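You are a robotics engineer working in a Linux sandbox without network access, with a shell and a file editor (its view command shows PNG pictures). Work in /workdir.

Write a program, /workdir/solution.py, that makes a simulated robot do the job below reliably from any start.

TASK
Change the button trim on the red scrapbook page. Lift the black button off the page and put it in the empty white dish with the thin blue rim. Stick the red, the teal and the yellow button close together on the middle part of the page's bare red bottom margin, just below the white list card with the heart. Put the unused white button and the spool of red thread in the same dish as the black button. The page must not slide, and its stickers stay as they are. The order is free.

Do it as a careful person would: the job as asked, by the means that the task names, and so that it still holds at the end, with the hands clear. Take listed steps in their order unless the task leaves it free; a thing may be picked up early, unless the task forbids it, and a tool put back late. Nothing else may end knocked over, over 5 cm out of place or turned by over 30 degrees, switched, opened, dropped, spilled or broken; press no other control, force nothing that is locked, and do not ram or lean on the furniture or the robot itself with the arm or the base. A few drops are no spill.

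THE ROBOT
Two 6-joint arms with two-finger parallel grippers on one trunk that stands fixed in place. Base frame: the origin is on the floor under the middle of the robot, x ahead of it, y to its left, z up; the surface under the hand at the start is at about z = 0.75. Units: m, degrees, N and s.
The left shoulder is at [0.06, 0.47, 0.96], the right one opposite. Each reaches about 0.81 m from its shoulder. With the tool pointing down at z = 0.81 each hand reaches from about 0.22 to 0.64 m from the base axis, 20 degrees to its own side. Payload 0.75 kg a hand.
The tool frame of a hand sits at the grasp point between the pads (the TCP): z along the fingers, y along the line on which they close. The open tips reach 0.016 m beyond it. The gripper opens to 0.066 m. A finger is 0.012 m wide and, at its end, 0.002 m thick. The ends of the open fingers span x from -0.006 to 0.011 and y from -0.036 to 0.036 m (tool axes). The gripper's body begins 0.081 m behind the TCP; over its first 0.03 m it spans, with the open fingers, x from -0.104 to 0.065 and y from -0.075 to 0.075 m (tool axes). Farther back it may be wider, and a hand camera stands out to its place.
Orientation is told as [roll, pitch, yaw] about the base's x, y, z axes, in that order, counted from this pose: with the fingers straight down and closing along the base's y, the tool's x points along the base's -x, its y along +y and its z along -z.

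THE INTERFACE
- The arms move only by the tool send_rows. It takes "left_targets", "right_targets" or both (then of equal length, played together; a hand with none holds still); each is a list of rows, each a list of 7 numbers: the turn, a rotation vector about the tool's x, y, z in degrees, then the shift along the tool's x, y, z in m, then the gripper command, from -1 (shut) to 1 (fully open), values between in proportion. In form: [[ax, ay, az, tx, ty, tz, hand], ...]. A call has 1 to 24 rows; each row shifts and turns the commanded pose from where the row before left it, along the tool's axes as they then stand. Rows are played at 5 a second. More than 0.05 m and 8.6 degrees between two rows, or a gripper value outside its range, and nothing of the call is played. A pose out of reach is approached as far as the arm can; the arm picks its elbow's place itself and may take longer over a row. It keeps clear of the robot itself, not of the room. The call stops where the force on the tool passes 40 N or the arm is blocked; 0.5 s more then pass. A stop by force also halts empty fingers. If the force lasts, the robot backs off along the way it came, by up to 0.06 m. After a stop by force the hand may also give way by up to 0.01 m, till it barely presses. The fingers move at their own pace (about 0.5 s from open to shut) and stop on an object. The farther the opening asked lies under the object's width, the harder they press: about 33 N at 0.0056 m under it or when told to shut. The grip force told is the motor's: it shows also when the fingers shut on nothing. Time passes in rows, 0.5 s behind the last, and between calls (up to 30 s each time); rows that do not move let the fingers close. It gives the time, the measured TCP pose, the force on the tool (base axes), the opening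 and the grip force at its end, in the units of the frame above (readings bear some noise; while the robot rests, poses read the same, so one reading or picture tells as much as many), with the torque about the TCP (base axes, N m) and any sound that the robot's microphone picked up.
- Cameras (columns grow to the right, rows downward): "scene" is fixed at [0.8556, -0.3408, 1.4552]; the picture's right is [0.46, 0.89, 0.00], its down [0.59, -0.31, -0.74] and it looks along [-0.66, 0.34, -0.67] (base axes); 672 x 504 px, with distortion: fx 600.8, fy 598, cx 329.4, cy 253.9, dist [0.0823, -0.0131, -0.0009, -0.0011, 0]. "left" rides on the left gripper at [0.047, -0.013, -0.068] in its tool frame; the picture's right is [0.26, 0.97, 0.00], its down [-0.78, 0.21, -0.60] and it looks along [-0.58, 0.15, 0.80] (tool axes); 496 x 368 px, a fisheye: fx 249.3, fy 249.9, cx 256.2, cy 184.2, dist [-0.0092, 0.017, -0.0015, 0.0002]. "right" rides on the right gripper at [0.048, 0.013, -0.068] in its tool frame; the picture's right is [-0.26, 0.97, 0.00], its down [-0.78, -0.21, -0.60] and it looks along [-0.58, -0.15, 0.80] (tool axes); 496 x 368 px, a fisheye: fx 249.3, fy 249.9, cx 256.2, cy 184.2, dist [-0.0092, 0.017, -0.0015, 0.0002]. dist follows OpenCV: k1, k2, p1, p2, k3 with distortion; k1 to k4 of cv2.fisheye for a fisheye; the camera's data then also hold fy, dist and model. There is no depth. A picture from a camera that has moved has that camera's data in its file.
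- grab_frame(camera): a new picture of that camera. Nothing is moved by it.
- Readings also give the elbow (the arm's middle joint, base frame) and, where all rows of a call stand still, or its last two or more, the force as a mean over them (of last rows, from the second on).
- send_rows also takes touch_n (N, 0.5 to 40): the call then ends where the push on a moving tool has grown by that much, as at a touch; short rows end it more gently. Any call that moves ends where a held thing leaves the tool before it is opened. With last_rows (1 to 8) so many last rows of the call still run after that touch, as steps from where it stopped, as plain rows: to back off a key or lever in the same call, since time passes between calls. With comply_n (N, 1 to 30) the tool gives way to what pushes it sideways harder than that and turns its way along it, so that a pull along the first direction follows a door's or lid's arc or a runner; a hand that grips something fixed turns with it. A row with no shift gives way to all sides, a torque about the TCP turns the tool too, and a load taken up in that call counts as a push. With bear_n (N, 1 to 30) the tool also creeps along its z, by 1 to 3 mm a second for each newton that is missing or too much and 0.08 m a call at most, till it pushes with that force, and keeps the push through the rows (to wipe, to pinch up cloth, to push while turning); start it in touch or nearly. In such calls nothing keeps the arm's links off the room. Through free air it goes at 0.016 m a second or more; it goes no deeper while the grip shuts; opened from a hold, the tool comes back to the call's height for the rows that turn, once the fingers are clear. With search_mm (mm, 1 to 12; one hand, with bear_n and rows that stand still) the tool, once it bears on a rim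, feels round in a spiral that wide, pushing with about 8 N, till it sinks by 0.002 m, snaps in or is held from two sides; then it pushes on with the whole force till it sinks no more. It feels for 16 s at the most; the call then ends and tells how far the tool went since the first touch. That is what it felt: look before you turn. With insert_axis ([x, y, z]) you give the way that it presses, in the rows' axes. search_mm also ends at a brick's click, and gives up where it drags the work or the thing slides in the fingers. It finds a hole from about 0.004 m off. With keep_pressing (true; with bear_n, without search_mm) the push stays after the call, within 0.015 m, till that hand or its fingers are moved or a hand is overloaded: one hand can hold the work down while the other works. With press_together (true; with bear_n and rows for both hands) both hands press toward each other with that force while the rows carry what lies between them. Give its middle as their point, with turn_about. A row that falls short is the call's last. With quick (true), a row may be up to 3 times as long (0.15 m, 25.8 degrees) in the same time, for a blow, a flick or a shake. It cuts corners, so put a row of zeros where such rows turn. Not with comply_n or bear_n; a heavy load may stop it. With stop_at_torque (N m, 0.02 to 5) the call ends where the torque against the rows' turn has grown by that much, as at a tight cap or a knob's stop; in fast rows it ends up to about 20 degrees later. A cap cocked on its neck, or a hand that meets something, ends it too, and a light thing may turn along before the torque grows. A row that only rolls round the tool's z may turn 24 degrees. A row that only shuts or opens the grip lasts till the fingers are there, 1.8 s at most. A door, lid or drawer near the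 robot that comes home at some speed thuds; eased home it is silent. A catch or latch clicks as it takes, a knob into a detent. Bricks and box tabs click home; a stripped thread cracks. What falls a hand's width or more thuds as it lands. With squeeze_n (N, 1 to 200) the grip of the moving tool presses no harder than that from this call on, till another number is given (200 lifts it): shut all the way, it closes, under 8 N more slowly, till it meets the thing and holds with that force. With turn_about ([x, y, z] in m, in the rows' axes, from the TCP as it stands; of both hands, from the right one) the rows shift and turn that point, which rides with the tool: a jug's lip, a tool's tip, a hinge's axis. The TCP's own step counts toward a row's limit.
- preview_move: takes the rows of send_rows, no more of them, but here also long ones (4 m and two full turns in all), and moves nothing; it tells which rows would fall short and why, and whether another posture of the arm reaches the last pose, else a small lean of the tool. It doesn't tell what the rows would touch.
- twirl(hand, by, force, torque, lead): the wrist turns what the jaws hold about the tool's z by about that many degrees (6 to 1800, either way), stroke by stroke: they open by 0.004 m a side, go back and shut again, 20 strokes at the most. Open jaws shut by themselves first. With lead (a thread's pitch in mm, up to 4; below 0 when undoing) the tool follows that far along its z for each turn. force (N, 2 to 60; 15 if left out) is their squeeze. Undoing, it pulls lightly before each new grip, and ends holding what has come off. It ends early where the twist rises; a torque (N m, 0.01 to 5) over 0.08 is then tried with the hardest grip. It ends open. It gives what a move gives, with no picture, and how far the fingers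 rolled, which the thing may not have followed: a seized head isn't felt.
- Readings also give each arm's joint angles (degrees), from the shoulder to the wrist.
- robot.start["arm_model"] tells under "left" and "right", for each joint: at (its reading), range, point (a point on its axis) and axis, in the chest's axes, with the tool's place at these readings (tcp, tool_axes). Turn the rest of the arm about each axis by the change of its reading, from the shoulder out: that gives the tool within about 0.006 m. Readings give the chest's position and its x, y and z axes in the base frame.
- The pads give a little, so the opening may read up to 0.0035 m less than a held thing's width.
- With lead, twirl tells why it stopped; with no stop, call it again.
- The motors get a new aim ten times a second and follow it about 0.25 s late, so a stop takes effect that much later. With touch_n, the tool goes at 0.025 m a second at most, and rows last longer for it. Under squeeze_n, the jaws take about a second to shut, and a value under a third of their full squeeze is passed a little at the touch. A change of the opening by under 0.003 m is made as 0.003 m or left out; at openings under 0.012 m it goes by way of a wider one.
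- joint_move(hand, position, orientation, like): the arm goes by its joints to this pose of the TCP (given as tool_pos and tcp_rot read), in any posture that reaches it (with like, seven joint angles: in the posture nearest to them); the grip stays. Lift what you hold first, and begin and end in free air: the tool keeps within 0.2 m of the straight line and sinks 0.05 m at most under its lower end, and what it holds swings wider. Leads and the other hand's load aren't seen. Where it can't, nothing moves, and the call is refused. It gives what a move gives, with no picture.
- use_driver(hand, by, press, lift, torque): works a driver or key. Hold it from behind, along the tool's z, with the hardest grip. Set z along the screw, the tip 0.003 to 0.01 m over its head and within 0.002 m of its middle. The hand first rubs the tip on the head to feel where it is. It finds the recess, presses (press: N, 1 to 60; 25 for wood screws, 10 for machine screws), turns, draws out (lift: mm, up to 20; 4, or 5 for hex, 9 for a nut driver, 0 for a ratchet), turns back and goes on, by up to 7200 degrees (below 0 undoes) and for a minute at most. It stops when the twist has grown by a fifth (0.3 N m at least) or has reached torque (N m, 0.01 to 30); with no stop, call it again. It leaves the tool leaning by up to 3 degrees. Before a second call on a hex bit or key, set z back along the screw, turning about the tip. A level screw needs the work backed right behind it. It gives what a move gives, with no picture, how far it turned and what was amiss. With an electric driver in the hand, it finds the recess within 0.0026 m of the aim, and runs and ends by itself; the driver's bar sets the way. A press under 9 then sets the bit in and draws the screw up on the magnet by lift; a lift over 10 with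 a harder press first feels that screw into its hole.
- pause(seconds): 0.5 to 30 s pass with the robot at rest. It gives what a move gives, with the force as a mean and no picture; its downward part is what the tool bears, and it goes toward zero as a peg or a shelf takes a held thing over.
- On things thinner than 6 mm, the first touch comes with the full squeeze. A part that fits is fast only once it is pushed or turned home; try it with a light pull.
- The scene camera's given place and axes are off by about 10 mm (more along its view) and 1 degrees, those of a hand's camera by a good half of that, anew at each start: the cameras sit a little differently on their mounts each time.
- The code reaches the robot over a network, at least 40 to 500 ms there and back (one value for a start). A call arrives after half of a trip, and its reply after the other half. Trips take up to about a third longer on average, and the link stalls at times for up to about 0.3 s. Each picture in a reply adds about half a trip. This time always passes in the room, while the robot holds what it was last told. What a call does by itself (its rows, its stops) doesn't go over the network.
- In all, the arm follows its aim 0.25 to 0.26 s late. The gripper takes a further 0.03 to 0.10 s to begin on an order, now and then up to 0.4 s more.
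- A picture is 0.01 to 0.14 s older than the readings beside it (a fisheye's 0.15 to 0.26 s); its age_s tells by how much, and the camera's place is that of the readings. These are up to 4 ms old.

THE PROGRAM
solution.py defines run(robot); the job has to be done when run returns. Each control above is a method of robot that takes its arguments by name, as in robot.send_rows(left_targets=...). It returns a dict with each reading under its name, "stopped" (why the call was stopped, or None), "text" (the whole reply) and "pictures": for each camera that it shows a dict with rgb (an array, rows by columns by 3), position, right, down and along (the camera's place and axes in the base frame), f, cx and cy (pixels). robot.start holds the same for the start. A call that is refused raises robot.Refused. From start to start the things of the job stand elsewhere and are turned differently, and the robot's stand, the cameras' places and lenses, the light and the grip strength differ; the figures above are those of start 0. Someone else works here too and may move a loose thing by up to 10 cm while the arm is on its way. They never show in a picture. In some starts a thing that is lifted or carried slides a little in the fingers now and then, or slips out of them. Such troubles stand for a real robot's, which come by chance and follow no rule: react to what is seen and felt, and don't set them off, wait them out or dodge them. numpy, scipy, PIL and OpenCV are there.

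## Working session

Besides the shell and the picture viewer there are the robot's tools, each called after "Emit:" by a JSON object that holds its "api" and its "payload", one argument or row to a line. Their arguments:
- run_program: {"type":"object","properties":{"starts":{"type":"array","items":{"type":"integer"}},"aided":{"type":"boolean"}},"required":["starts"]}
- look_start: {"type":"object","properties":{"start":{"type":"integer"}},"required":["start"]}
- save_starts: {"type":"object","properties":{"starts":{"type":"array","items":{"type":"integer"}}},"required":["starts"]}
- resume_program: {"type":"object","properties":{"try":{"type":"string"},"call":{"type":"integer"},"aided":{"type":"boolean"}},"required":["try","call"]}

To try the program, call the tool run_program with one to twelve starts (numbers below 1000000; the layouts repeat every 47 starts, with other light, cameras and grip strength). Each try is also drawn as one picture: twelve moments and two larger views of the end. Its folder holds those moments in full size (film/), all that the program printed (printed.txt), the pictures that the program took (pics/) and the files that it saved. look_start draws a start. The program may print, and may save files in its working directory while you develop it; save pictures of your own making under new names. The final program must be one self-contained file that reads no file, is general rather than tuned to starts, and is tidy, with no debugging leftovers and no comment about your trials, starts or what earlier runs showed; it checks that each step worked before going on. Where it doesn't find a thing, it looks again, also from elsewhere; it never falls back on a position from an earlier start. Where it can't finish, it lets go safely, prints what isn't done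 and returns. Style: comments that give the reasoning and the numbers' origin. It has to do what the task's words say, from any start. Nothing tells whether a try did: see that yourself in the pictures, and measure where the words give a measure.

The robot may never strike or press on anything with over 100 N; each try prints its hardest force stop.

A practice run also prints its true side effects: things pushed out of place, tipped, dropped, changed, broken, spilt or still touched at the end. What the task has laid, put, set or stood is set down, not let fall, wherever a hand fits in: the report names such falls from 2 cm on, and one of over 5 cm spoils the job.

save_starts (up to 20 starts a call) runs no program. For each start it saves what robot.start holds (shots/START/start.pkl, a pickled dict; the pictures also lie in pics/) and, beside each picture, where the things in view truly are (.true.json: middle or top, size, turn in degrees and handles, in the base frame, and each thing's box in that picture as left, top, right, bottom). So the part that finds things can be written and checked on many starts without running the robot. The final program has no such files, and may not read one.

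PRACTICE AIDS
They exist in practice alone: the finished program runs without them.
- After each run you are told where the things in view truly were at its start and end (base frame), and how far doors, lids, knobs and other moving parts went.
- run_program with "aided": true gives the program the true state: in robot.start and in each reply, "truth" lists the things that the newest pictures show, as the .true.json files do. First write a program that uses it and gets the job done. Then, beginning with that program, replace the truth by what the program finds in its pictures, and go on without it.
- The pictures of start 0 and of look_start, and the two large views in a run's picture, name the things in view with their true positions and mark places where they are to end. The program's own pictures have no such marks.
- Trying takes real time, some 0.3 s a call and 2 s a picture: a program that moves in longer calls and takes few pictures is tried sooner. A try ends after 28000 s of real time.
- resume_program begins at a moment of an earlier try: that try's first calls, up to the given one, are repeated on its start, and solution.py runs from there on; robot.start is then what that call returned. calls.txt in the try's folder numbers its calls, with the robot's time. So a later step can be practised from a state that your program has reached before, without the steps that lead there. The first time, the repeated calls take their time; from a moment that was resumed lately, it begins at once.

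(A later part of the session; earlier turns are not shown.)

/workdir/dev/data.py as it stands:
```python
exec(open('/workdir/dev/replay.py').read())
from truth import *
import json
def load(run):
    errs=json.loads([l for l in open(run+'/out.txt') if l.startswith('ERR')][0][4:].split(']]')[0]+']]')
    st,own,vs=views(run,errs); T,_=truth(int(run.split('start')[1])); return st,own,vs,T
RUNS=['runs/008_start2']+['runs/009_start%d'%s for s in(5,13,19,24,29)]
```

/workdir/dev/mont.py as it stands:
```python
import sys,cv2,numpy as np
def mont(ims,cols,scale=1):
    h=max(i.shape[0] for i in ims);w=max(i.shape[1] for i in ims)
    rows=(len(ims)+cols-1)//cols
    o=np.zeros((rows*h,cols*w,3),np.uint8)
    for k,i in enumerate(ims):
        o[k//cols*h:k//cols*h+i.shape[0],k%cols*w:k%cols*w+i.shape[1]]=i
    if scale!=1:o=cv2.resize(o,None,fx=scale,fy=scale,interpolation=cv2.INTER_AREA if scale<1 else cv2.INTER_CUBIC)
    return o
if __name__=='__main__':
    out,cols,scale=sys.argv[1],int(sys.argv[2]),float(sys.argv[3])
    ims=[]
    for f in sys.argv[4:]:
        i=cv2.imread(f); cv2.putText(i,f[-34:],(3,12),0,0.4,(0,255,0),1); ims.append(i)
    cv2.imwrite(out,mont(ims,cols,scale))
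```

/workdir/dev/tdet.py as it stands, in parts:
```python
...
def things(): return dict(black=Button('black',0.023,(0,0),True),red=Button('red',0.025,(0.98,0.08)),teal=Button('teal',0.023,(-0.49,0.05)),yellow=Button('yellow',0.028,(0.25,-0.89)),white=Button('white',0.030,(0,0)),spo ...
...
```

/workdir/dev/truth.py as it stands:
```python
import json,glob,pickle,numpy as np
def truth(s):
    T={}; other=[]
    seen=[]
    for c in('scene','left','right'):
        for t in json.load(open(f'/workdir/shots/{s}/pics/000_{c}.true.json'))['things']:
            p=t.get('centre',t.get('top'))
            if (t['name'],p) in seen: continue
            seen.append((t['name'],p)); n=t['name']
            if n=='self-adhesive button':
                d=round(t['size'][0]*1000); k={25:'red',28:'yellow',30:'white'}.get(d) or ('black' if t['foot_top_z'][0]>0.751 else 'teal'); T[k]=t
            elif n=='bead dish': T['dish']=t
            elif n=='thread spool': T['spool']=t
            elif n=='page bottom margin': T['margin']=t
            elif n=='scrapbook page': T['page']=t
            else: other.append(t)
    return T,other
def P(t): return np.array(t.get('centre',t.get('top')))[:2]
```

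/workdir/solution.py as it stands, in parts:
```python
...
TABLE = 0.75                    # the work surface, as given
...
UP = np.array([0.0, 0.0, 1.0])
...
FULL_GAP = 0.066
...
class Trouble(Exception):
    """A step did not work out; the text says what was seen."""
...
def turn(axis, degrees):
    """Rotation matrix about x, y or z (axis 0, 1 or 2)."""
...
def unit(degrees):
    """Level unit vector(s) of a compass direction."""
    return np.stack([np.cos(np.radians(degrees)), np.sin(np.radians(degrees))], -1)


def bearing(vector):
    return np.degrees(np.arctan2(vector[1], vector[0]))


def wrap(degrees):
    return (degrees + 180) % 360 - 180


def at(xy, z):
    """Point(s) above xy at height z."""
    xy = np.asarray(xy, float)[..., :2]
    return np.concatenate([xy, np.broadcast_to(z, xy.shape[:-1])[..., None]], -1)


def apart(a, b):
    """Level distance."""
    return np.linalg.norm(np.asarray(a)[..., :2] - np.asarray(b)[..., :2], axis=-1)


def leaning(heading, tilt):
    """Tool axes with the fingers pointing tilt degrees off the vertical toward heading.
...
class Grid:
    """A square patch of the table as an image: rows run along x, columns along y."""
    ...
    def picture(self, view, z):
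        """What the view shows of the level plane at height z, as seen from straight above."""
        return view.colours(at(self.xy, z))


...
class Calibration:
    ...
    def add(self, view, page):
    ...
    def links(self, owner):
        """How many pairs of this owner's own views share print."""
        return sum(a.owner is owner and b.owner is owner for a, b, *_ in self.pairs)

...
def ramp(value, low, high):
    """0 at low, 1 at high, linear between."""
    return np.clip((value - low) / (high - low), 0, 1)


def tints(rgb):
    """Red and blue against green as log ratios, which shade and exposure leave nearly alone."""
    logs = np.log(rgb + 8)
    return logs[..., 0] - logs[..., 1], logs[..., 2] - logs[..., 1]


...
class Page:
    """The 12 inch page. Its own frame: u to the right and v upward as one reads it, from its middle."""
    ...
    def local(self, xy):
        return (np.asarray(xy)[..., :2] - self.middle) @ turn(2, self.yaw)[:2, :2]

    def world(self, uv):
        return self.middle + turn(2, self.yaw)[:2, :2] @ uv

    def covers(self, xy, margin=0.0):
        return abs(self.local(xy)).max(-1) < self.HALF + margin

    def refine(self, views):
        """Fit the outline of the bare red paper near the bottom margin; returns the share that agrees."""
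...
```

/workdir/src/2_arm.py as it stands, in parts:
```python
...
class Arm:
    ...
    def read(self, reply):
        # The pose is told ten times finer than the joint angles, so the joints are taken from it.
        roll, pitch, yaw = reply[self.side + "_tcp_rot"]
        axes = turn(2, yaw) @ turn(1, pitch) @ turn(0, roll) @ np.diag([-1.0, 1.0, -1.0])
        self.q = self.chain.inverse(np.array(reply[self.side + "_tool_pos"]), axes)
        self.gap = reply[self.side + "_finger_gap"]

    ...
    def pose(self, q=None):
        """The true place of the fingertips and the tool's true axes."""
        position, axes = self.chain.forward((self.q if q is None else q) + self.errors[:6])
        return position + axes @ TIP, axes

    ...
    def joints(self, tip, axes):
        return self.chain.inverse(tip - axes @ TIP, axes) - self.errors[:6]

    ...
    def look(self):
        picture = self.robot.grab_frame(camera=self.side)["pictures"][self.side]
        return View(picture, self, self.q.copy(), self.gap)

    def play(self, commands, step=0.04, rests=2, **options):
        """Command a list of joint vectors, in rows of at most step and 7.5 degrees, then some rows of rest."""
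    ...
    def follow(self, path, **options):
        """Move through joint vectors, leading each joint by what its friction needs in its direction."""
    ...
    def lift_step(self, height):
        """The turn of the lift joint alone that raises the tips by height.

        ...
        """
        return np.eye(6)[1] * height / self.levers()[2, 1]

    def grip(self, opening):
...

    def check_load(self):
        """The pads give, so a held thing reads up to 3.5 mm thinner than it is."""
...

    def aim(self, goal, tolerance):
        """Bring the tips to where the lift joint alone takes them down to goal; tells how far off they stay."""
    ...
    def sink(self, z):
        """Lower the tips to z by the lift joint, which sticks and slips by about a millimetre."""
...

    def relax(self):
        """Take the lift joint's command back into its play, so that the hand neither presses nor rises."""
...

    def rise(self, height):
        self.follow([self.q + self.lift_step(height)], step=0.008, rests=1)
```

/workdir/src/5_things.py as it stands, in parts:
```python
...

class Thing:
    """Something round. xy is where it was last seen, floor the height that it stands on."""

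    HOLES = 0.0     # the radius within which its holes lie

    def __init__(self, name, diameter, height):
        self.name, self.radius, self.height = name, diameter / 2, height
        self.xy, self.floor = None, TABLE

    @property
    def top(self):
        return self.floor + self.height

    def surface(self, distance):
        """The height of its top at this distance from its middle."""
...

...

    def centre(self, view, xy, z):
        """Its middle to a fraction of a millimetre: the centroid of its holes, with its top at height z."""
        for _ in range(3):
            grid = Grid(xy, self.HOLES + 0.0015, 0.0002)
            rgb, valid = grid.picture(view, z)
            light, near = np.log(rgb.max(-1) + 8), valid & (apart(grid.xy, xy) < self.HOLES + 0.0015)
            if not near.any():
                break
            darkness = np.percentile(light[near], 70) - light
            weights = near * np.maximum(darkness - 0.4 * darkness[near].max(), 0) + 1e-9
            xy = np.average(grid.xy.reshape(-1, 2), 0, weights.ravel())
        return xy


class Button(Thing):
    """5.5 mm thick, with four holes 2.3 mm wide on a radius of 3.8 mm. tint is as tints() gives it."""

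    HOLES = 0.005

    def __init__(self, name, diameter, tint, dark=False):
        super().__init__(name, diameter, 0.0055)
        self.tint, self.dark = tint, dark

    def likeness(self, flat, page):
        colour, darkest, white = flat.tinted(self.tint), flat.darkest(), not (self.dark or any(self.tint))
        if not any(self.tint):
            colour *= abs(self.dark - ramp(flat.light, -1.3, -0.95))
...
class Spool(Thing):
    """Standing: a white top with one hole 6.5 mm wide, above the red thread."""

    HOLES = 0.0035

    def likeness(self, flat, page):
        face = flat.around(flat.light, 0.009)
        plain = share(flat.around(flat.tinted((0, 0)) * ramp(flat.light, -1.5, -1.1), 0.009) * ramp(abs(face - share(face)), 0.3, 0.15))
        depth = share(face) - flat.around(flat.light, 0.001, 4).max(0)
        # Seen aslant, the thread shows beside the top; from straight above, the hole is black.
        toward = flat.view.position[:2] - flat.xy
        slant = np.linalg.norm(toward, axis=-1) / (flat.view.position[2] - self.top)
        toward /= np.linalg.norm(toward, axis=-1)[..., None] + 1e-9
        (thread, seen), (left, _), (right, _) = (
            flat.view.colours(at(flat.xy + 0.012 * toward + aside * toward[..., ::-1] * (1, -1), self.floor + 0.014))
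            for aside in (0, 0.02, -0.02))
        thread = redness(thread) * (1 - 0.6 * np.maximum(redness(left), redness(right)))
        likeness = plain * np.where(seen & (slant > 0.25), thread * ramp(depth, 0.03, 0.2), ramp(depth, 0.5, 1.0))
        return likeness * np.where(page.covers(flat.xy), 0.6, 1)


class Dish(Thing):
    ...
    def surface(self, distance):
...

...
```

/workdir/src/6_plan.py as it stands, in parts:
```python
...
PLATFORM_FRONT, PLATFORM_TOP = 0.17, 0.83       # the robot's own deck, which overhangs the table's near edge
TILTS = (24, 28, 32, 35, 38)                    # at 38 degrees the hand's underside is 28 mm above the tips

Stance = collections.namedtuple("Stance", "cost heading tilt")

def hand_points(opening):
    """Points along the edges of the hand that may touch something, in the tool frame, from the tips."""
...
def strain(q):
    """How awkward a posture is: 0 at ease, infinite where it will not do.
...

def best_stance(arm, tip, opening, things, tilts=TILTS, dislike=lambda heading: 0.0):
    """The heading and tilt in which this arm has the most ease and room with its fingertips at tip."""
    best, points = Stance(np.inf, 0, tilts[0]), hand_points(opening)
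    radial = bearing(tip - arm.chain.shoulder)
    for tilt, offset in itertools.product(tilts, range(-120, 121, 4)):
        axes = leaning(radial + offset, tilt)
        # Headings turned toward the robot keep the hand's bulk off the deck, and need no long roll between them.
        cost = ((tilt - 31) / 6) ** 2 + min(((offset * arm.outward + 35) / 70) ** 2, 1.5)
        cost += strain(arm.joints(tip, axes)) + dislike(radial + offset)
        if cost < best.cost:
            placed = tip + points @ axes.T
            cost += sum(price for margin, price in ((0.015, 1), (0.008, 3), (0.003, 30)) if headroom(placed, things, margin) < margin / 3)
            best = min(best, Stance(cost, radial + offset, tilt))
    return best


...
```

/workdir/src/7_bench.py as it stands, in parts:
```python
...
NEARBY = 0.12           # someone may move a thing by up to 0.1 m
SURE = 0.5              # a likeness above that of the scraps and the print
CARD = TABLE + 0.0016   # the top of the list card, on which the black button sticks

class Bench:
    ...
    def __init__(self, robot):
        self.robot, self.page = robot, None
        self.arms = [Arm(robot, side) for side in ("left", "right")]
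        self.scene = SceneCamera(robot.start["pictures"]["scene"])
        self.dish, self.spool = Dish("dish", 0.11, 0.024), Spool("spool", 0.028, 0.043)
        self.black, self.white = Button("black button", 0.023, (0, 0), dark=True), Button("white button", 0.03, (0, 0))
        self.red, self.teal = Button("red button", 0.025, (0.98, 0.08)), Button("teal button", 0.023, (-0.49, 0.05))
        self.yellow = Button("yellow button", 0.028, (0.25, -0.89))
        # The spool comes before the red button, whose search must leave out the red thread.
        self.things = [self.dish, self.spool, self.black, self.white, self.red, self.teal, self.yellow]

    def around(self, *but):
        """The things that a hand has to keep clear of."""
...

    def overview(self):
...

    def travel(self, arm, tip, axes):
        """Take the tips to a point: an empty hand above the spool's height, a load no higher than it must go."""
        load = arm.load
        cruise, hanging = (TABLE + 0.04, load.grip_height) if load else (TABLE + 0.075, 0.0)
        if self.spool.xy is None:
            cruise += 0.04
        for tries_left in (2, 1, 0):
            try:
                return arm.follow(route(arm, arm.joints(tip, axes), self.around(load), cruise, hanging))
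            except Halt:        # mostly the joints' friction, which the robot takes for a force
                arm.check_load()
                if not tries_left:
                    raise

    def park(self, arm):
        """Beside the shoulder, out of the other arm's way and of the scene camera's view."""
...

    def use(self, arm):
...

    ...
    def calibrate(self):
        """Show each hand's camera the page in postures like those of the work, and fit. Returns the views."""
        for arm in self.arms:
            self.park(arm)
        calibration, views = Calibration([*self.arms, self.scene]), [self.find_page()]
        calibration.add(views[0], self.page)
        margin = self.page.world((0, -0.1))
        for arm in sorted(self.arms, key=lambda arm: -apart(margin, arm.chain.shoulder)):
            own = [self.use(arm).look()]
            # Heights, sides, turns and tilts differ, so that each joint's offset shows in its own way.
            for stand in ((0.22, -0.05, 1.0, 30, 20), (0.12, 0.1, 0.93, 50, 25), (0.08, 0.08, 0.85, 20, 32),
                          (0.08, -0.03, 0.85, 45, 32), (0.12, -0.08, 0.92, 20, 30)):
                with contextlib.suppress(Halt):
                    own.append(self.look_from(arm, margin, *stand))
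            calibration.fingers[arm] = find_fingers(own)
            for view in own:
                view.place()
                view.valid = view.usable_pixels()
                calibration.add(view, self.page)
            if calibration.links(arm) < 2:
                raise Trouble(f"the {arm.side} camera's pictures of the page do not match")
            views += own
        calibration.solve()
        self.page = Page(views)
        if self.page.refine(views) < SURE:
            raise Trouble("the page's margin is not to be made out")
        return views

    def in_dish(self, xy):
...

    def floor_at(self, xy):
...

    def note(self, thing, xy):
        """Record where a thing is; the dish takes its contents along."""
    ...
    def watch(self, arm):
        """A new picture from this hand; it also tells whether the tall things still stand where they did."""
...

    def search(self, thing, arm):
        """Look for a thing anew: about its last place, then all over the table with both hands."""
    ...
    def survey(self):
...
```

```bash
cd /workdir && python3 - <<'E'
p='/workdir/src/5_things.py'; s=open(p).read()
old=s[s.index("    def centre(self, view, xy, z):\n        \"\"\"Its middle"):s.index("class Button")]
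new='''    def centre(self, view, xy, z):
        """Its middle, to a fraction of a millimetre, within 7 mm of xy with its top at height z; or None.

        The holes give it: whatever shows through them differs from the face around them.
        """
        grid, patch = Grid(xy, 0.014, 0.0002), Grid((0, 0), 0.0066, 0.0002)
        rgb, valid = grid.picture(view, z)
        logs, near = np.log(rgb + 8), apart(grid.xy, xy) < 0.007
        odd = np.float32(valid * ramp(abs(logs - np.median(logs[near], 0)).mean(-1), 0.05, 0.3))
        face, scores = apart(patch.xy, (0, 0)) < 0.0066, []
        for angle in range(0, 90, 10):
            holes = apart(patch.xy[..., None, :], self.HOLE_RING * unit(angle + np.arange(4) * 90)).min(-1) < self.HOLE
            scores.append(cv2.filter2D(odd, -1, holes / holes.sum() - (face & ~holes) / (face & ~holes).sum()))
        score = np.max(scores, 0) * near
        return grid.xy.reshape(-1, 2)[score.argmax()] if score.max() > 0.35 else None


'''
s=s.replace(old,new)
s=s.replace("    HOLES = 0.0     # the radius within which its holes lie\n\n","")
s=s.replace('''    """5.5 mm thick, with four holes 2.3 mm wide on a radius of 3.8 mm. tint is as tints() gives it."""

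    HOLES = 0.005
''','''    """5.5 mm thick, with four holes. tint is as tints() gives it."""

    HOLE, HOLE_RING = 0.00115, 0.0038
    # The tips grip 2.5 mm above its back: low enough to hold, and a press goes through it, not through them.
    GRIP_HEIGHT, GRIP_AHEAD, ROOM = 0.0025, 0.0, 0.0045
''')
s=s.replace('''    """Standing: a white top with one hole 6.5 mm wide, above the red thread."""

    HOLES = 0.0035
''','''    """Standing: a white top with one hole, above the red thread."""

    HOLE, HOLE_RING = 0.00325, 0.0
    # The leaning pads cross its axis a little above the tips, at about the height of its middle.
    GRIP_HEIGHT, GRIP_AHEAD, ROOM = 0.018, 0.005, 0.01
''')
s=s.replace('''
    def centre(self, view, xy, z):
        return xy
''','')
s=s.replace('''class Thing:
    """Something round. xy is where it was last seen, floor the height that it stands on."""
''','''class Thing:
    """Something round. xy is where it was last seen, floor the height that it stands on.

    The fingertips take it GRIP_HEIGHT above its floor and GRIP_AHEAD beyond its middle, and come down with
    ROOM to spare on either side.
    """
''')
open(p,'w').write(s)
p='/workdir/src/7_bench.py'; s=open(p).read()
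s=s.replace("load.grip_height","load.GRIP_HEIGHT")
open(p,'w').write(s)
p='/workdir/src/2_arm.py'; s=open(p).read()
s=s.replace('''    def rise(self, height):
        self.follow([self.q + self.lift_step(height)], step=0.008, rests=1)
''','''    def rise(self, height):
        """Straight up; by the lift joint alone at first, as the others would move before it has turned round."""
        tip, axes = self.pose()
        self.follow([self.q + self.lift_step(0.012), self.joints(tip + height * UP, axes)], step=0.008, rests=1)
''')
open(p,'w').write(s)
E
cat > src/8_job.py <<'E'
# ---------------------------------------------------------------- the job

# The row in the page's frame: midway across the bare margin (v -0.153 to -0.105), under the list card,
# with 4 mm between the buttons.
ROW_V, ROW_U = -0.129, {"yellow button": -0.015, "red button": -0.0455, "teal button": 0.0145}
# In the dish the buttons lie side by side at the foot of the far wall, which leaves the bottom to the spool.
DISH_SPOTS = {"black button": (0.02, 0.0155), "white button": (0.017, -0.0145)}
PRESS = 0.014           # a command this far under the page presses with about 7 N
RELAY_COST = 4.0        # handing a thing over by way of the table, in the units of strain()


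class Job(Bench):

    def __init__(self, robot):
        super().__init__(robot)
        # The middle of the row comes first; the spool, which could be knocked over in the dish, last.
        self.order = [self.black, self.white, self.yellow, self.red, self.teal, self.spool]
        self.set_down = set()

    # ---- planning

    def home(self, thing):
        """Where the thing is to go, by what is known now."""
        if thing.name in ROW_U:
            return self.page.world((ROW_U[thing.name], ROW_V))
        if self.dish.xy is None:
            raise Trouble("the dish is not to be seen")
        if thing is not self.spool:
            return self.dish.xy + DISH_SPOTS[thing.name]
        spots = self.dish.xy + np.vstack([radius * unit(np.arange(0, 360, 15)) for radius in (0.005, 0.01, 0.014)])
        room = np.min([apart(spots, other.xy) - other.radius for other in self.around(thing, self.dish)], 0)
        return spots[np.argmax(np.minimum(room, thing.radius + 0.006) - 0.01 * apart(spots, self.dish.xy))]

    def is_home(self, thing):
        if thing not in self.set_down:
            return False
        return apart(thing.xy, self.home(thing)) < 0.007 if thing.name in ROW_U else self.in_dish(thing.xy)

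    def stance(self, arm, thing, xy, tilt):
        def dislike(heading):
            # The twine leaves the fingers room beside the black button only within 25 degrees of this heading.
            on_card = thing is self.black and self.page.covers(xy)
            return on_card * (max(abs(wrap(heading - self.page.yaw - 110)) - 25, 0) / 5) ** 2

        floor = self.release_height(thing, xy) if self.in_dish(xy) else self.floor_at(xy)
        return best_stance(arm, at(xy, floor + thing.GRIP_HEIGHT), 2 * (thing.radius + thing.ROOM), self.around(thing), tilt, dislike)

    def release_height(self, thing, xy):
        """Where its underside is when it is let go in the dish: its edge and the fingertips clear the wall."""
        beside = 0.0 if thing is self.spool else 0.005
        return self.dish.surface(apart(xy, self.dish.xy) + thing.radius + beside)

    def leg(self, arm, thing, start, end):
        """Cost and tilt of one carry. The tilt is kept throughout, so that the thing stays level."""
        return min((self.stance(arm, thing, start, tilt).cost + self.stance(arm, thing, end, tilt).cost, tilt) for tilt in TILTS)

    def free_spots(self, thing):
        """Bare places on the table in front of the robot, those nearest to both shoulders first."""
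        spots = Grid((0.4, 0.0), np.array([0.12, 0.15]), 0.03).xy.reshape(-1, 2)
        room = np.min([apart(spots, other.xy) - other.radius for other in self.around(thing)], 0)
        spots = spots[(room > 0.05) & ~self.page.covers(spots, 0.035)]
        return sorted(spots, key=lambda xy: max(apart(xy, arm.chain.shoulder) for arm in self.arms) + 0.02 / (xy[0] - PLATFORM_FRONT))

    def plan(self, thing):
        """The arm and tilt for the next carry, and a place on the table if the other arm has to take over."""
        home = self.home(thing)
        options = [(*self.leg(arm, thing, thing.xy, home), arm, None) for arm in self.arms]
        if min(option[0] for option in options) > RELAY_COST:
            for spot, (first, second) in itertools.product(self.free_spots(thing)[:4], (self.arms, self.arms[::-1])):
                cost, tilt = self.leg(first, thing, thing.xy, spot)
                options.append((cost + self.leg(second, thing, spot, home)[0] + RELAY_COST, tilt, first, spot))
        cost, tilt, arm, spot = min(options, key=lambda option: option[0])
        if cost > 30:
            raise Trouble(f"no hand has room to reach the {thing.name} and its place")
        return arm, tilt, spot

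    # ---- handling

    def grip_point(self, arm, thing, heading):
        """A new, close look at the thing: where the fingertips are to take it."""
        xy = thing.centre(arm.look(), thing.xy, thing.top)
        if xy is None:
            raise Trouble(f"the {thing.name} does not show between the fingers")
        thing.xy = xy
        return at(xy + thing.GRIP_AHEAD * unit(heading), thing.floor + thing.GRIP_HEIGHT)

    def take(self, arm, thing, tilt):
        """Pick the thing up. Returns the middle of its underside from the fingertips, in the tool's axes."""
        expected, heading = thing.xy, self.stance(arm, thing, thing.xy, tilt).heading
        axes, arm.opening = leaning(heading, tilt), 2 * (thing.radius + thing.ROOM)
        self.travel(self.use(arm), at(expected, thing.top + 0.03), axes)
        if not self.spot(thing, [self.watch(arm)], expected, NEARBY) or apart(thing.xy, expected) > 0.02:
            raise Trouble(f"the {thing.name} is not where it was")
        above = at(thing.xy + thing.GRIP_AHEAD * unit(heading), thing.floor + thing.GRIP_HEIGHT + 0.014)
        arm.follow([arm.joints(above, axes)], step=0.006)
        goal = self.grip_point(arm, thing, heading)
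        arm.aim(goal, 0.0008)
        arm.sink(goal[2])
        miss = self.grip_point(arm, thing, heading) - arm.tip
        # Shutting off centre would drag the page along by a button that sticks to it.
        if abs(miss @ axes[:, 1]) > (0.0015 if self.page.covers(thing.xy) else 0.003) or np.linalg.norm(miss) > 0.0035:
            raise Trouble(f"the fingers came down {np.linalg.norm(miss) * 1000:.1f} mm off the {thing.name}")
        arm.grip(0.0)
        arm.load = thing
        arm.check_load()
        self.set_down.discard(thing)
        tip, axes = arm.pose()
        hold = (at(thing.xy + axes[:2, 1] * ((tip[:2] - thing.xy) @ axes[:2, 1]), thing.floor) - tip) @ axes
        arm.rise(0.03)
        arm.check_load()
        return hold

    def check_page(self, view):
        """Fit the page's place to a close view; if that fails, someone has moved it."""
        if self.page.refine([view]) < 0.6:
            views = [view, self.overview()]
            self.page = Page(views)
            if self.page.refine(views) < SURE:
                raise Trouble("the page's margin is not to be made out")

    def carry(self, arm, thing, tilt, spot):
        """Bring the load above its place, which may have been moved meanwhile. Returns the place and the axes."""
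        for _ in range(4):
            xy = self.home(thing) if spot is None else spot
            stance = self.stance(arm, thing, xy, tilt)
            if stance.cost > 30:
                break
            axes = leaning(stance.heading, tilt)
            self.travel(arm, at(xy, self.floor_at(xy) + thing.GRIP_HEIGHT + 0.032), axes)
            arm.check_load()
            view = self.watch(arm)
            if spot is not None:
                return spot, axes
            if thing.name in ROW_U:
                self.check_page(view)
            elif not self.spot(self.dish, [view], self.dish.xy, NEARBY):
                self.search(self.dish, arm)
                continue
            if apart(self.home(thing), xy) < 0.015:
                return self.home(thing), axes
        raise Trouble(f"the {arm.side} hand does not get to the {thing.name}'s place")

    def put(self, arm, thing, tilt, hold, spot=None):
        """Set the load down at its home, or at spot on the table."""
        xy, axes = self.carry(arm, thing, tilt, spot)
        floor = self.release_height(thing, xy) if self.in_dish(xy) else self.floor_at(xy)
        arm.follow([arm.joints(at(xy, floor + 0.012) - axes @ hold, axes)], step=0.006)
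        dish_was, view = self.dish.xy, self.watch(arm)
        if self.in_dish(xy) and apart(self.dish.xy, dish_was) > 0.006:
            raise Trouble("the dish has been moved")
        # The thing may have slid in the fingers on the way.
        tip, axes = arm.pose()
        underside = tip + axes @ hold
        seen = thing.centre(view, underside[:2], underside[2] + thing.height)
        goal = at(xy, floor) - (at(underside if seen is None else seen, underside[2]) - tip)
        stick = self.page.covers(xy)
        arm.aim(goal, 0.0008 if stick else 0.0015)
        arm.check_load()
        if stick:
            arm.play([arm.command - arm.lift_step(arm.tip[2] - goal[2] + PRESS)], step=0.002, rests=8)
        elif thing is self.spool:
            arm.play([arm.command - arm.lift_step(arm.tip[2] - goal[2] + 0.003)], step=0.0015, rests=1)
        else:
            arm.sink(goal[2] + 0.0012)
        arm.relax()
        arm.load = None
        arm.grip(2 * (thing.radius + 0.7 * thing.ROOM))
        self.note(thing, xy)
        self.set_down.add(thing)
        arm.rise(thing.height + 0.025)
        if not self.spot(thing, [self.watch(arm)], xy, 0.04):
            raise Trouble(f"the {thing.name} does not show where it was set down")

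    def let_go(self, arm):
        """Get the fingers out from between the things."""
        if not arm.load and arm.tip[2] < TABLE + 0.06:
            if arm.opening == 0:
                arm.grip(min(arm.gap + 0.008, FULL_GAP))
            arm.rise(0.04)

    def deliver(self, thing):
        """Bring one thing home, starting anew from wherever it is found after a mishap."""
        for _ in range(7):
            if self.is_home(thing):
                return
            arm = self.arms[0]
            try:
                if thing.xy is None:
                    self.search(thing, arm)
                arm, tilt, spot = self.plan(thing)
                hold = self.take(arm, thing, tilt)
                self.put(arm, thing, tilt, hold, spot)
            except Trouble as trouble:
                print(trouble)
                if arm.load:
                    arm.rise(0.02)
                    self.put(arm, thing, tilt, hold, min(self.free_spots(thing), key=lambda xy: apart(xy, arm.tip)))
                self.let_go(arm)
                self.search(thing, arm)

    def work(self):
        self.survey()
        for thing in self.order:
            self.deliver(thing)
        for arm in self.arms:
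            self.park(arm)
        print("not done:", [thing.name for thing in self.order if not self.is_home(thing)])


def run(robot):
    Job(robot).work()
E
python3 - <<'E'
p='/workdir/src/6_plan.py'; s=open(p).read()
s=s.replace('''def best_stance(arm, tip, opening, things, tilts=TILTS, dislike=lambda heading: 0.0):
    """The heading and tilt in which this arm has the most ease and room with its fingertips at tip."""
    best, points = Stance(np.inf, 0, tilts[0]), hand_points(opening)
    radial = bearing(tip - arm.chain.shoulder)
    for tilt, offset in itertools.product(tilts, range(-120, 121, 4)):
''','''def best_stance(arm, tip, opening, things, tilt, dislike):
    """The heading in which this arm has the most ease and room with its fingertips at tip."""
    best, points = Stance(np.inf, 0), hand_points(opening)
    radial = bearing(tip - arm.chain.shoulder)
    for offset in range(-120, 121, 4):
''').replace("Stance(cost, radial + offset, tilt)","Stance(cost, radial + offset)").replace('"cost heading tilt"','"cost heading"')
open(p,'w').write(s)
E
cat > dev/dbg.py <<'E'


# ---- development wrapper
import pickle as _pk, sys as _sys, json as _json, traceback as _tb, time as _time
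np.set_printoptions(precision=2,suppress=True,linewidth=220)
class _Rec:
    def __init__(s,r): s._r=r; s.start=r.start; s.Refused=r.Refused; s.log=[]; s.t=0
    def __getattr__(s,n):
        def f(**k):
            rep=getattr(s._r,n)(**k); s.log.append((n,k,rep)); s.t=rep.get('time',s.t)
            if rep.get('stopped'): _p('   STOP',rep['stopped'])
            return rep
        return f
_R=[None]; _F=[None]
def _p(*a): _F[0].write('%4d %5.0f '%(len(_R[0].log),_R[0].t)+' '.join(str(x) for x in a)+'\n'); _F[0].flush()
def _mm(v): return None if v is None else np.round(np.asarray(v)*1e3,1)
def _wrap(cls,name,fmt):
    f=getattr(cls,name)
    def g(*a,**k):
        r=f(*a,**k); m=fmt(r,*a,**k)
        if m: _p(m)
        return r
    setattr(cls,name,g)
_wrap(Thing,'locate',lambda r,s,v,m,h,*a:'  locate %s %s %.2f n%d'%(s.name,_mm(r[0]),r[1],len(v)))
_wrap(Thing,'centre',lambda r,s,v,xy,z:'  centre %s d%s'%(s.name,None if r is None else _mm(r-xy)))
_wrap(Page,'refine',lambda r,s,v:'  page %.2f %s %.1f'%(r,_mm(s.middle),s.yaw))
_wrap(Calibration,'solve',lambda r,s:'ERR '+_json.dumps([o.errors.round(3).tolist() for o in s.owners])+' links %s'%[s.links(o) for o in s.owners])
_wrap(Arm,'aim',lambda r,s,g,t:'  aim miss %.1f h %.1f q %s'%(r*1e3,(s.tip[2]-g[2])*1e3,s.q.round()))
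_wrap(Arm,'sink',lambda r,s,z:'  sink %.1f tip %s'%((s.tip[2]-z)*1e3,_mm(s.tip)))
_wrap(Arm,'relax',lambda r,s:'  relax tip %s'%_mm(s.tip))
_wrap(Arm,'grip',lambda r,s,o:'  grip %.1f -> %.1f tip %s'%(o*1e3,s.gap*1e3,_mm(s.tip)))
_wrap(Job,'plan',lambda r,s,t:'PLAN %s %s tilt %s relay %s'%(t.name,r[0].side,r[1],r[2]))
_wrap(Job,'take',lambda r,s,a,t,*x:'TOOK %s hold %s'%(t.name,_mm(r)))
_wrap(Job,'put',lambda r,s,a,t,*x:'PUT %s at %s uv %s dish %s'%(t.name,_mm(t.xy),_mm(s.page.local(t.xy)),_mm(t.xy-s.dish.xy)))
_print=print
def print(*a): _p('PRINT',*a); _print(*a)
_run=run
def run(robot):
    rec=_R[0]=_Rec(robot); _F[0]=open('out.txt','w')
    try: _run(rec)
    except BaseException: _p(_tb.format_exc()); raise
    finally:
        _p('END cpu %.0f'%_time.process_time()); _F[0].close(); _pk.dump((robot.start,rec.log),open('log.pkl','wb'))
E
sed -i "s/if l.startswith('ERR')\]\[0\]\[4:\]/if 'ERR ' in l][0].split('ERR ')[1]/" dev/data.py
cat src/*.py dev/dbg.py > solution.py; python3 -c "import solution"
cat > dev/tplan.py <<'E'
exec(open('dev/replay.py').read())
from truth import *
import time
def job(s):
    st=pickle.load(open(f'shots/{s}/start.pkl','rb'))
    class R: start=st
    j=Job(R); T,_=truth(s)
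    for t in j.things:
        k=t.name.split()[0]; t.xy=P(T[k]); t.floor=T[k]['foot_top_z'][0]
    j.page=Page.__new__(Page); j.page.yaw=T['margin']['yaw']; j.page.middle=P(T['margin'])+turn(2,j.page.yaw)[:2,:2]@[0.013,0.130]
    return j
if __name__=='__main__':
  for s in range(int(sys.argv[1]),int(sys.argv[2])):
    j=job(s); row='%2d'%s; t0=time.time()
    for t in j.order:
        row+=' |'+t.name[:3]
        for i in range(3):
            try: a,tilt,spot=j.plan(t)
            except Trouble as e: row+=' XXX'; break
            end=j.home(t) if spot is None else spot
            s0,s1=j.stance(a,t,t.xy,tilt),j.stance(a,t,end,tilt); row+=' %s%d %.1f+%.1f'%(a.side[0],tilt,s0.cost,s1.cost)
            if t.name in ROW_U and spot is None: row+='@%d'%wrap(s1.heading-j.page.yaw)
            j.note(t,end)
            if spot is None: break
    print(row,'%.0fs'%(time.time()-t0))
E
python3 dev/tplan.py 0 30
```

```text
 0 |bla l35 4.5+1.6 |whi r32 0.3+1.2 |yel l32 0.0+0.3@33 |red l32 0.2+1.1@19 |tea l32 0.1+2.3@39 |spo r32 0.1+0.1 2s
 1 |bla l32 1.1+1.3 |whi r32 0.1+1.1 |yel l32 0.0+0.0@17 |red l32 0.1+0.2@0 |tea l32 0.1+1.0@22 |spo r32 0.1+0.0 1s
 2 |bla l32 0.7+1.6 |whi r32 0.1+0.0 l32 0.0+4.0 |yel l32 0.1+0.0@27 |red l32 0.2+1.1@18 |tea l32 0.1+1.0@24 |spo l32 0.0+1.1 3s
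 3 |bla l35 5.1+1.9 |whi r32 0.1+0.0 l32 0.0+4.1 |yel l32 0.0+0.4@39 |red l32 0.1+1.9@18 |tea l32 0.1+2.6@41 |spo r32 0.1+0.0 l32 0.0+1.1 5s
 4 |bla l35 4.5+1.7 |whi r32 0.1+1.2 |yel r32 0.1+0.6@153 |red l32 0.1+1.1@19 |tea l32 0.1+2.3@39 |spo r32 0.1+0.0 2s
 5 |bla l38 6.2+2.6 |whi r32 0.1+1.2 |yel l35 2.3+1.1@41 |red l32 0.1+4.5@40 |tea l35 0.5+3.7@39 |spo r32 0.1+0.0 3s
 6 |bla l32 0.9+1.3 |whi r32 0.0+1.2 |yel l32 0.0+0.0@20 |red l35 0.6+0.6@0 |tea l32 0.1+1.0@18 |spo r32 0.1+0.0 1s
 7 |bla l35 4.5+1.6 |whi r32 0.1+1.2 |yel r32 0.1+0.6@153 |red l32 0.1+1.0@19 |tea r32 0.8+1.1@163 |spo r32 0.1+0.0 2s
 8 |bla l32 0.9+1.3 |whi r32 0.1+1.6 |yel r32 0.1+0.0 l32 0.0+0.0@20 |red l35 1.1+0.6@0 |tea l32 0.2+1.0@18 |spo r32 0.1+0.0 2s
 9 |bla l32 0.9+1.3 |whi r32 0.1+3.7 |yel r32 0.1+0.0 l32 0.0+0.0@20 |red l35 0.5+0.6@0 |tea l32 0.1+1.0@18 |spo r32 0.0+0.3 2s
10 |bla l32 0.8+1.4 |whi r32 0.1+4.0 |yel l32 0.0+0.0@20 |red l35 0.8+0.6@0 |tea l32 0.1+1.0@18 |spo r32 0.1+0.2 2s
11 |bla l32 0.9+1.2 |whi r32 0.1+1.1 |yel l32 0.0+0.0@13 |red l32 0.1+0.1@0 |tea l32 0.1+1.0@11 |spo r32 0.1+0.0 1s
12 |bla l35 4.5+1.8 |whi r32 0.1+4.0 |yel r32 0.1+0.6@153 |red l32 0.1+1.1@19 |tea l32 0.1+2.3@39 |spo r32 0.1+0.6 3s
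13 |bla l32 1.1+1.3 |whi r32 0.1+1.1 |yel l32 0.0+0.0@16 |red l35 0.6+0.6@0 |tea l32 0.1+1.0@22 |spo r32 0.4+0.0 1s
14 |bla l32 0.9+1.5 |whi r35 0.5+7.0 |yel l32 0.0+0.0@20 |red l35 0.5+0.6@0 |tea l32 0.1+1.0@18 |spo l32 0.0+1.1 2s
15 |bla l35 5.0+1.7 |whi r32 0.1+1.2 |yel l32 0.1+0.4@39 |red l32 0.1+1.9@18 |tea l32 0.1+2.6@41 |spo r32 0.1+0.0 2s
16 |bla l35 4.5+1.7 |whi r32 0.1+1.2 |yel r32 0.1+0.6@153 |red l32 0.1+1.0@19 |tea l32 0.1+2.2@39 |spo r32 0.2+0.0 2s
17 |bla l35 4.5+1.6 |whi r32 0.1+1.2 |yel l32 0.0+0.3@29 |red l32 0.1+1.0@19 |tea l32 0.1+2.2@39 |spo r32 0.2+0.0 2s
18 |bla l32 1.1+1.3 |whi r32 0.1+1.2 |yel l32 0.0+0.0@17 |red l32 0.1+0.2@0 |tea l32 0.1+1.0@22 |spo r32 0.1+0.0 1s
19 |bla r38 2.3+6.0 |whi r35 0.5+5.9 |yel r32 0.1+0.0@-152 |red l32 0.1+0.0 r32 0.0+1.1@-164 |tea l35 4.5+0.4 r28 0.3+1.6@-165 |spo r35 0.5+2.3 4s
20 |bla l32 0.9+1.3 |whi r32 0.1+1.3 |yel l32 0.0+0.0@20 |red l35 0.5+0.6@0 |tea l32 0.1+1.0@18 |spo r32 0.1+0.0 1s
21 |bla l32 1.1+1.2 |whi r32 1.2+1.1 |yel l32 0.0+0.0@17 |red l32 0.1+0.2@0 |tea l32 0.1+1.0@22 |spo r32 0.1+0.0 1s
22 |bla l35 5.0+2.9 |whi r32 0.1+4.1 |yel l32 0.0+0.4@39 |red l32 0.1+1.9@18 |tea l32 0.1+2.5@41 |spo l32 0.1+0.9 3s
23 |bla l35 4.6+1.7 |whi r32 0.1+1.2 |yel r32 0.1+0.6@153 |red l32 0.1+1.1@19 |tea l32 0.1+2.2@39 |spo r32 0.2+0.0 2s
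24 |bla l35 4.5+1.6 |whi r32 0.1+1.2 |yel r32 0.1+0.6@153 |red l32 0.2+1.1@19 |tea l32 0.1+2.3@39 |spo r32 0.1+0.0 2s
25 |bla l35 4.5+1.7 |whi r32 0.1+1.2 |yel r32 0.1+0.6@153 |red l32 0.1+1.1@19 |tea l32 0.1+2.3@39 |spo r32 0.2+0.0 2s
26 |bla l35 4.5+1.7 |whi r32 0.1+1.2 |yel l32 0.0+0.3@33 |red l32 0.2+1.1@19 |tea l32 0.1+2.3@39 |spo r32 0.1+0.0 2s
27 |bla l32 0.9+1.3 |whi r32 0.1+2.1 |yel l32 0.0+0.0@20 |red l35 0.5+0.6@0 |tea l32 0.1+1.0@18 |spo r32 0.1+0.0 1s
28 |bla l35 4.5+1.6 |whi r32 0.1+1.2 |yel r32 0.1+0.6@153 |red l32 0.1+1.1@19 |tea l32 0.1+2.3@39 |spo r32 0.1+0.0 2s
29 |bla l32 0.9+1.2 |whi r32 0.1+1.1 |yel l32 0.0+0.0@13 |red l32 0.1+0.1@0 |tea l32 0.1+1.0@11 |spo r32 0.8+0.1 1s
```

Emit:
{"api": "run_program", "payload": {
  "starts": [0]
}}

```text
start 0: the program crashed; ended at 239 s after 131 calls; force stops 0; side effects: none; picture: runs/010_start0/film.png
truly, at the start (base frame, m): self-adhesive button middle [0.571, 0.025, 0.754], turned -70.0 degrees; bead dish middle [0.249, -0.06, 0.762], turned 92.0 degrees; self-adhesive button middle [0.227, 0.207, 0.753], turned -95.0 degrees; page bottom margin top [0.518, 0.004, 0.75], turned -95.0 degrees; self-adhesive button middle [0.415, 0.185, 0.753], turned 90.0 degrees; self-adhesive button middle [0.361, -0.026, 0.753], turned -58.0 degrees; self-adhesive button middle [0.349, -0.204, 0.753], turned -113.0 degrees; thread spool middle [0.342, -0.28, 0.771], turned 44.0 degrees; film strip paper middle [0.543, 0.29, 0.75], its own corners [[0.516, 0.298, 0.75], [0.527, 0.266, 0.75], [0.57, 0.281, 0.75], [0.56, 0.313, 0.75]], 100% lying open; black paper offcut middle [0.516, 0.336, 0.75], its own corners [[0.475, 0.342, 0.75], [0.508, 0.301, 0.75], [0.554, 0.325, 0.75],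 [0.526, 0.377, 0.75]], 100% lying open; paper camera middle [0.543, 0.312, 0.752], its own corners [[0.525, 0.334, 0.752], [0.514, 0.308, 0.752], [0.561, 0.289, 0.752], [0.572, 0.315, 0.753]], 100% lying open; paper pennant middle [0.546, 0.317, 0.752], its own corners [[0.533, 0.317, 0.752], [0.533, 0.315, 0.752], [0.564, 0.305, 0.753], [0.554, 0.331, 0.752]], 100% lying open; paper word strip middle [0.51, 0.364, 0.751], its own corners [[0.508, 0.378, 0.751], [0.507, 0.35, 0.751], [0.512, 0.349, 0.751], [0.513, 0.378, 0.751]], 100% lying open; paper label middle [0.519, 0.358, 0.752], its own corners [[0.519, 0.372, 0.752], [0.514, 0.345, 0.752], [0.519, 0.343, 0.752], [0.524, 0.371, 0.752]], 100% lying open; short piece of twine middle [0.591, 0.037, 0.753]; paper film frame middle [0.582, 0.306, 0.753], its own corners [[0.567, 0.311, 0.752], [0.571, 0.294, 0.752], [0.596, 0.301, 0.753], [0.592, 0.319, 0.753]], 100% lying open
truly, at the end (base frame, m): self-adhesive button middle [0.269, -0.047, 0.76], turned 177.0 degrees; bead dish middle [0.249, -0.06, 0.762], turned 92.0 degrees; self-adhesive button middle [0.227, 0.207, 0.753], turned -95.0 degrees; page bottom margin top [0.517, 0.001, 0.75], turned -95.0 degrees; self-adhesive button middle [0.415, 0.185, 0.753], turned 90.0 degrees; self-adhesive button middle [0.361, -0.026, 0.753], turned -58.0 degrees; self-adhesive button middle [0.264, -0.072, 0.762], turned -115.0 degrees; thread spool middle [0.342, -0.28, 0.771], turned 44.0 degrees; paper word strip middle [0.51, 0.364, 0.751], its own corners [[0.508, 0.378, 0.751], [0.507, 0.35, 0.751], [0.512, 0.349, 0.751], [0.513, 0.378, 0.751]], 100% lying open; paper label middle [0.519, 0.358, 0.752], its own corners [[0.519, 0.372, 0.752], [0.514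, 0.345, 0.752], [0.519, 0.343, 0.752], [0.524, 0.371, 0.752]], 100% lying open; black paper offcut middle [0.516, 0.336, 0.75], its own corners [[0.475, 0.342, 0.75], [0.508, 0.301, 0.75], [0.554, 0.325, 0.75], [0.526, 0.377, 0.75]], 100% lying open; heart sticker middle [0.602, -0.003, 0.752], turned -90.0 degrees; short piece of twine middle [0.591, 0.034, 0.753]; long piece of twine middle [0.629, -0.084, 0.755]; starry paper card middle [0.538, 0.376, 0.751], its own corners [[0.517, 0.411, 0.751], [0.513, 0.336, 0.751], [0.56, 0.341, 0.752], [0.562, 0.416, 0.752]], 100% lying open; white tape roll middle [0.545, 0.368, 0.757], turned -90.0 degrees
the white button is not where it was
the white button does not show where it was set down
Traceback (most recent call last):
  File "solution.py", line 1212, in deliver
    self.put(arm, thing, tilt, hold, spot)
    ~~~~~~~~^^^^^^^^^^^^^^^^^^^^^^^^^^^^^^
  File "solution.py", line 1251, in g
    r=f(*a,**k); m=fmt(r,*a,**k)
  File "solution.py", line 1192, in put
    raise Trouble(f"the {thing.name} does not show where it was set down")
<run_path>.Trouble: the white button does not show where it was set down

During handling of the above exception, another exception occurred:

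Traceback (most recent call last):
  File "solution.py", line 1271, in run
    try: _run(rec)
         ~~~~^^^^^
  File "solution.py", line 1231, in run
    Job(robot).work()
    ~~~~~~~~~~~~~~~^^
  File "solution.py", line 1224, in work
    self.deliver(thing)
    ~~~~~~~~~~~~^^^^^^^
  File "solution.py", line 1219, in deliver
    self.search(thing, arm)
    ~~~~~~~~~~~^^^^^^^^^^^^
  File "solution.py", line 1010, in search
    raise Trouble(f"the {thing.name} is not to be seen")
<run_path>.Trouble: the white button is not to be seen
```

```bash
cd /workdir && cut -c1-200 runs/010_start0/out.txt | head -75; ls runs/010_start0/pics | grep png | tr '\n' ' '
```

```text
  28    51 ERR [[-0.979, -0.535, -0.825, 3.989, -0.327, -2.515, 1.465, 1.825, 4.199, -0.188, -0.119, 0.641], [0.71, -0.704, -1.322, -1.253, -0.77, 1.09, -5.287, -7.828, 2.133, 0.117, -0.984, 0.374], [
  28    51   page 0.89 [653.1 -14.7] 265.4
  28    51   locate dish [253. -59.] 0.98 n13
  28    51   locate spool [ 350. -278.] 0.97 n13
  28    51   locate black button [576.5  28.5] 0.73 n13
  28    51   locate white button [ 355. -201.] 0.59 n13
  28    51   locate red button [233.5 207.5] 0.53 n13
  28    51   locate teal button [420.5 188.5] 0.80 n13
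  28    51   locate yellow button [368. -24.] 0.88 n13
  28    51 PLAN black button left tilt 35 relay None
  34    94   locate black button [577.  31.] 0.67 n1
  36    96   centre black button d[-0.4 -0.6]
  38    98   aim miss 0.4 h 7.3 q [-45.  17.  38.  24.  42. 133.]
  42   104   sink -1.3 tip [577.3  29.8 752.8]
  43   104   centre black button d[0.  0.2]
  44   105   grip 0.0 -> 22.0 tip [577.8  30.9 752.5]
  45   107 TOOK black button hold [-1.4 -0.   0.1]
  49   122   locate dish [256. -58.] 0.78 n1
  49   122   locate spool [ 210. -418.] 0.00 n1
  49   122   locate dish [255. -59.] 0.77 n1
  51   124   locate dish [254. -58.] 0.87 n1
  51   124   locate spool [ 210. -418.] 0.00 n1
  51   124   centre black button d[ 0.  -0.4]
  52   125   aim miss 0.6 h 11.6 q [-54.  33.  67. -47.  52. -79.]
  56   130   sink 0.2 tip [274.5 -45.8 767.8]
  57   131   relax tip [274.7 -45.5 767.4]
  58   132   grip 29.3 -> 29.0 tip [274.4 -46.  767.7]
  60   135   locate dish [253. -59.] 0.91 n1
  60   135   locate spool [ 210. -418.] 0.00 n1
  60   135   locate black button [273.5 -45. ] 0.93 n1
  60   135 PUT black button at [273.5 -45. ] uv [  60.5 -376. ] dish [20.5 14. ]
  60   135 PLAN white button right tilt 32 relay None
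  63   144   locate dish [ 318. -166.] 0.16 n1
  63   144   locate spool [ 348. -278.] 0.95 n1
  63   144   locate white button [ 328. -158.] 0.95 n1
  63   144 PRINT the white button is not where it was
  67   148   locate white button [ 315. -137.] 0.83 n2
  67   148 PLAN white button right tilt 32 relay None
  69   152   locate dish [ 354. -104.] 0.18 n1
  69   152   locate spool [ 208. -418.] 0.00 n1
  69   152   locate white button [ 314. -136.] 0.95 n1
  71   154   centre white button d[ 0.6 -0.2]
  72   156   aim miss 0.3 h 15.1 q [37. 48. 99. 47. 47. 57.]
  75   162   sink -0.3 tip [ 314.6 -135.7  752.2]
  76   162   centre white button d[ 0.  -0.2]
  77   164   grip 0.0 -> 28.7 tip [ 314.6 -135.4  752.2]
  78   166 TOOK white button hold [-1.9  0.   1.5]
  80   168   locate dish [256. -58.] 0.88 n1
  80   168   locate spool [ 208. -418.] 0.00 n1
  80   168   locate dish [255. -57.] 0.88 n1
  82   170   locate dish [256. -56.] 0.78 n1
  82   170   locate spool [ 208. -418.] 0.00 n1
  82   170   centre white button dNone
  83   171   aim miss 0.4 h 11.9 q [48. 48. 96. 49. 43. 69.]
  85   175   sink 0.4 tip [271.9 -69.6 769.7]
  86   176   relax tip [271.6 -69.4 769.8]
  87   177   grip 36.3 -> 35.7 tip [271.5 -70.2 769.7]
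  89   179   locate dish [255. -57.] 0.92 n1
  89   179   locate spool [ 208. -418.] 0.00 n1
  89   179   locate white button [269.  -68.5] 0.15 n1
  89   179 PRINT the white button does not show where it was set down
  93   184   locate white button [271. -69.] 0.18 n2
  96   186   locate white button [271. -69.] 0.18 n3
  99   190   locate white button [271. -69.] 0.20 n4
 103   199   locate white button [271. -69.] 0.19 n4
 106   203   locate white button [711. 323.] 0.26 n4
 109   207   locate white button [711. 323.] 0.26 n4
 112   211   locate white button [711. 323.] 0.26 n4
 115   215   locate white button [635. 309.] 0.33 n4
 119   223   locate white button [ 359. -271.] 0.12 n4
 122   226   locate white button [ 359. -271.] 0.11 n4
 125   231   locate white button [ 359. -271.] 0.12 n4
 128   235   locate white button [545. 293.] 0.12 n4
 131   238   locate white button [269. -69.] 0.22 n4
 131   238 Traceback (most recent call last):
000_left.png 000_right.png 000_scene.png 007_scene.png 008_left.png 011_left.png 013_left.png 016_left.png 018_left.png 021_left.png 024_right.png 026_right.png 029_right.png 031_right.png 034_right.png 036_right.png 045_left.png 047_left.png 055_left.png 063_left.png 066_left.png 076_left.png 080_right.png 084_right.png 085_scene.png 087_right.png 089_right.png 095_right.png 100_right.png 102_right.png 110_right.png 113_right.png 114_scene.png 116_right.png 117_scene.png 119_right.png 120_scene.png 123_left.png 124_scene.png 126_left.png 127_scene.png 129_left.png 130_scene.png 132_left.png 133_scene.png 135_left.png 136_scene.png 139_right.png 140_scene.png 142_right.png 143_scene.png 145_right.png 146_scene.png 148_right.png 149_scene.png 151_right.png 152_scene.png 
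```

```bash
cd /workdir && python3 dev/mont.py pics/m1.png 4 0.9 runs/010_start0/pics/{045_left,047_left,055_left,066_left,076_left,080_right,087_right,095_right,100_right,102_right,110_right,113_right}.png; sed -n 36,62p runs/010_start0/calls.txt
```

```text
36 96.1 s grab_frame
37 97.1 s send_rows
38 98.2 s send_rows
39 100.0 s send_rows
40 101.1 s send_rows
41 102.3 s send_rows
42 103.5 s send_rows
43 103.6 s grab_frame
44 105.0 s send_rows
45 107.0 s send_rows
46 112.1 s send_rows
47 117.1 s send_rows
48 122.1 s send_rows
49 122.2 s grab_frame
50 123.9 s send_rows
51 124.0 s grab_frame
52 125.1 s send_rows
53 127.2 s send_rows
54 128.2 s send_rows
55 129.2 s send_rows
56 130.2 s send_rows
57 131.2 s send_rows
58 132.3 s send_rows
59 134.7 s send_rows
60 134.8 s grab_frame
61 140.3 s send_rows
62 144.1 s send_rows
```

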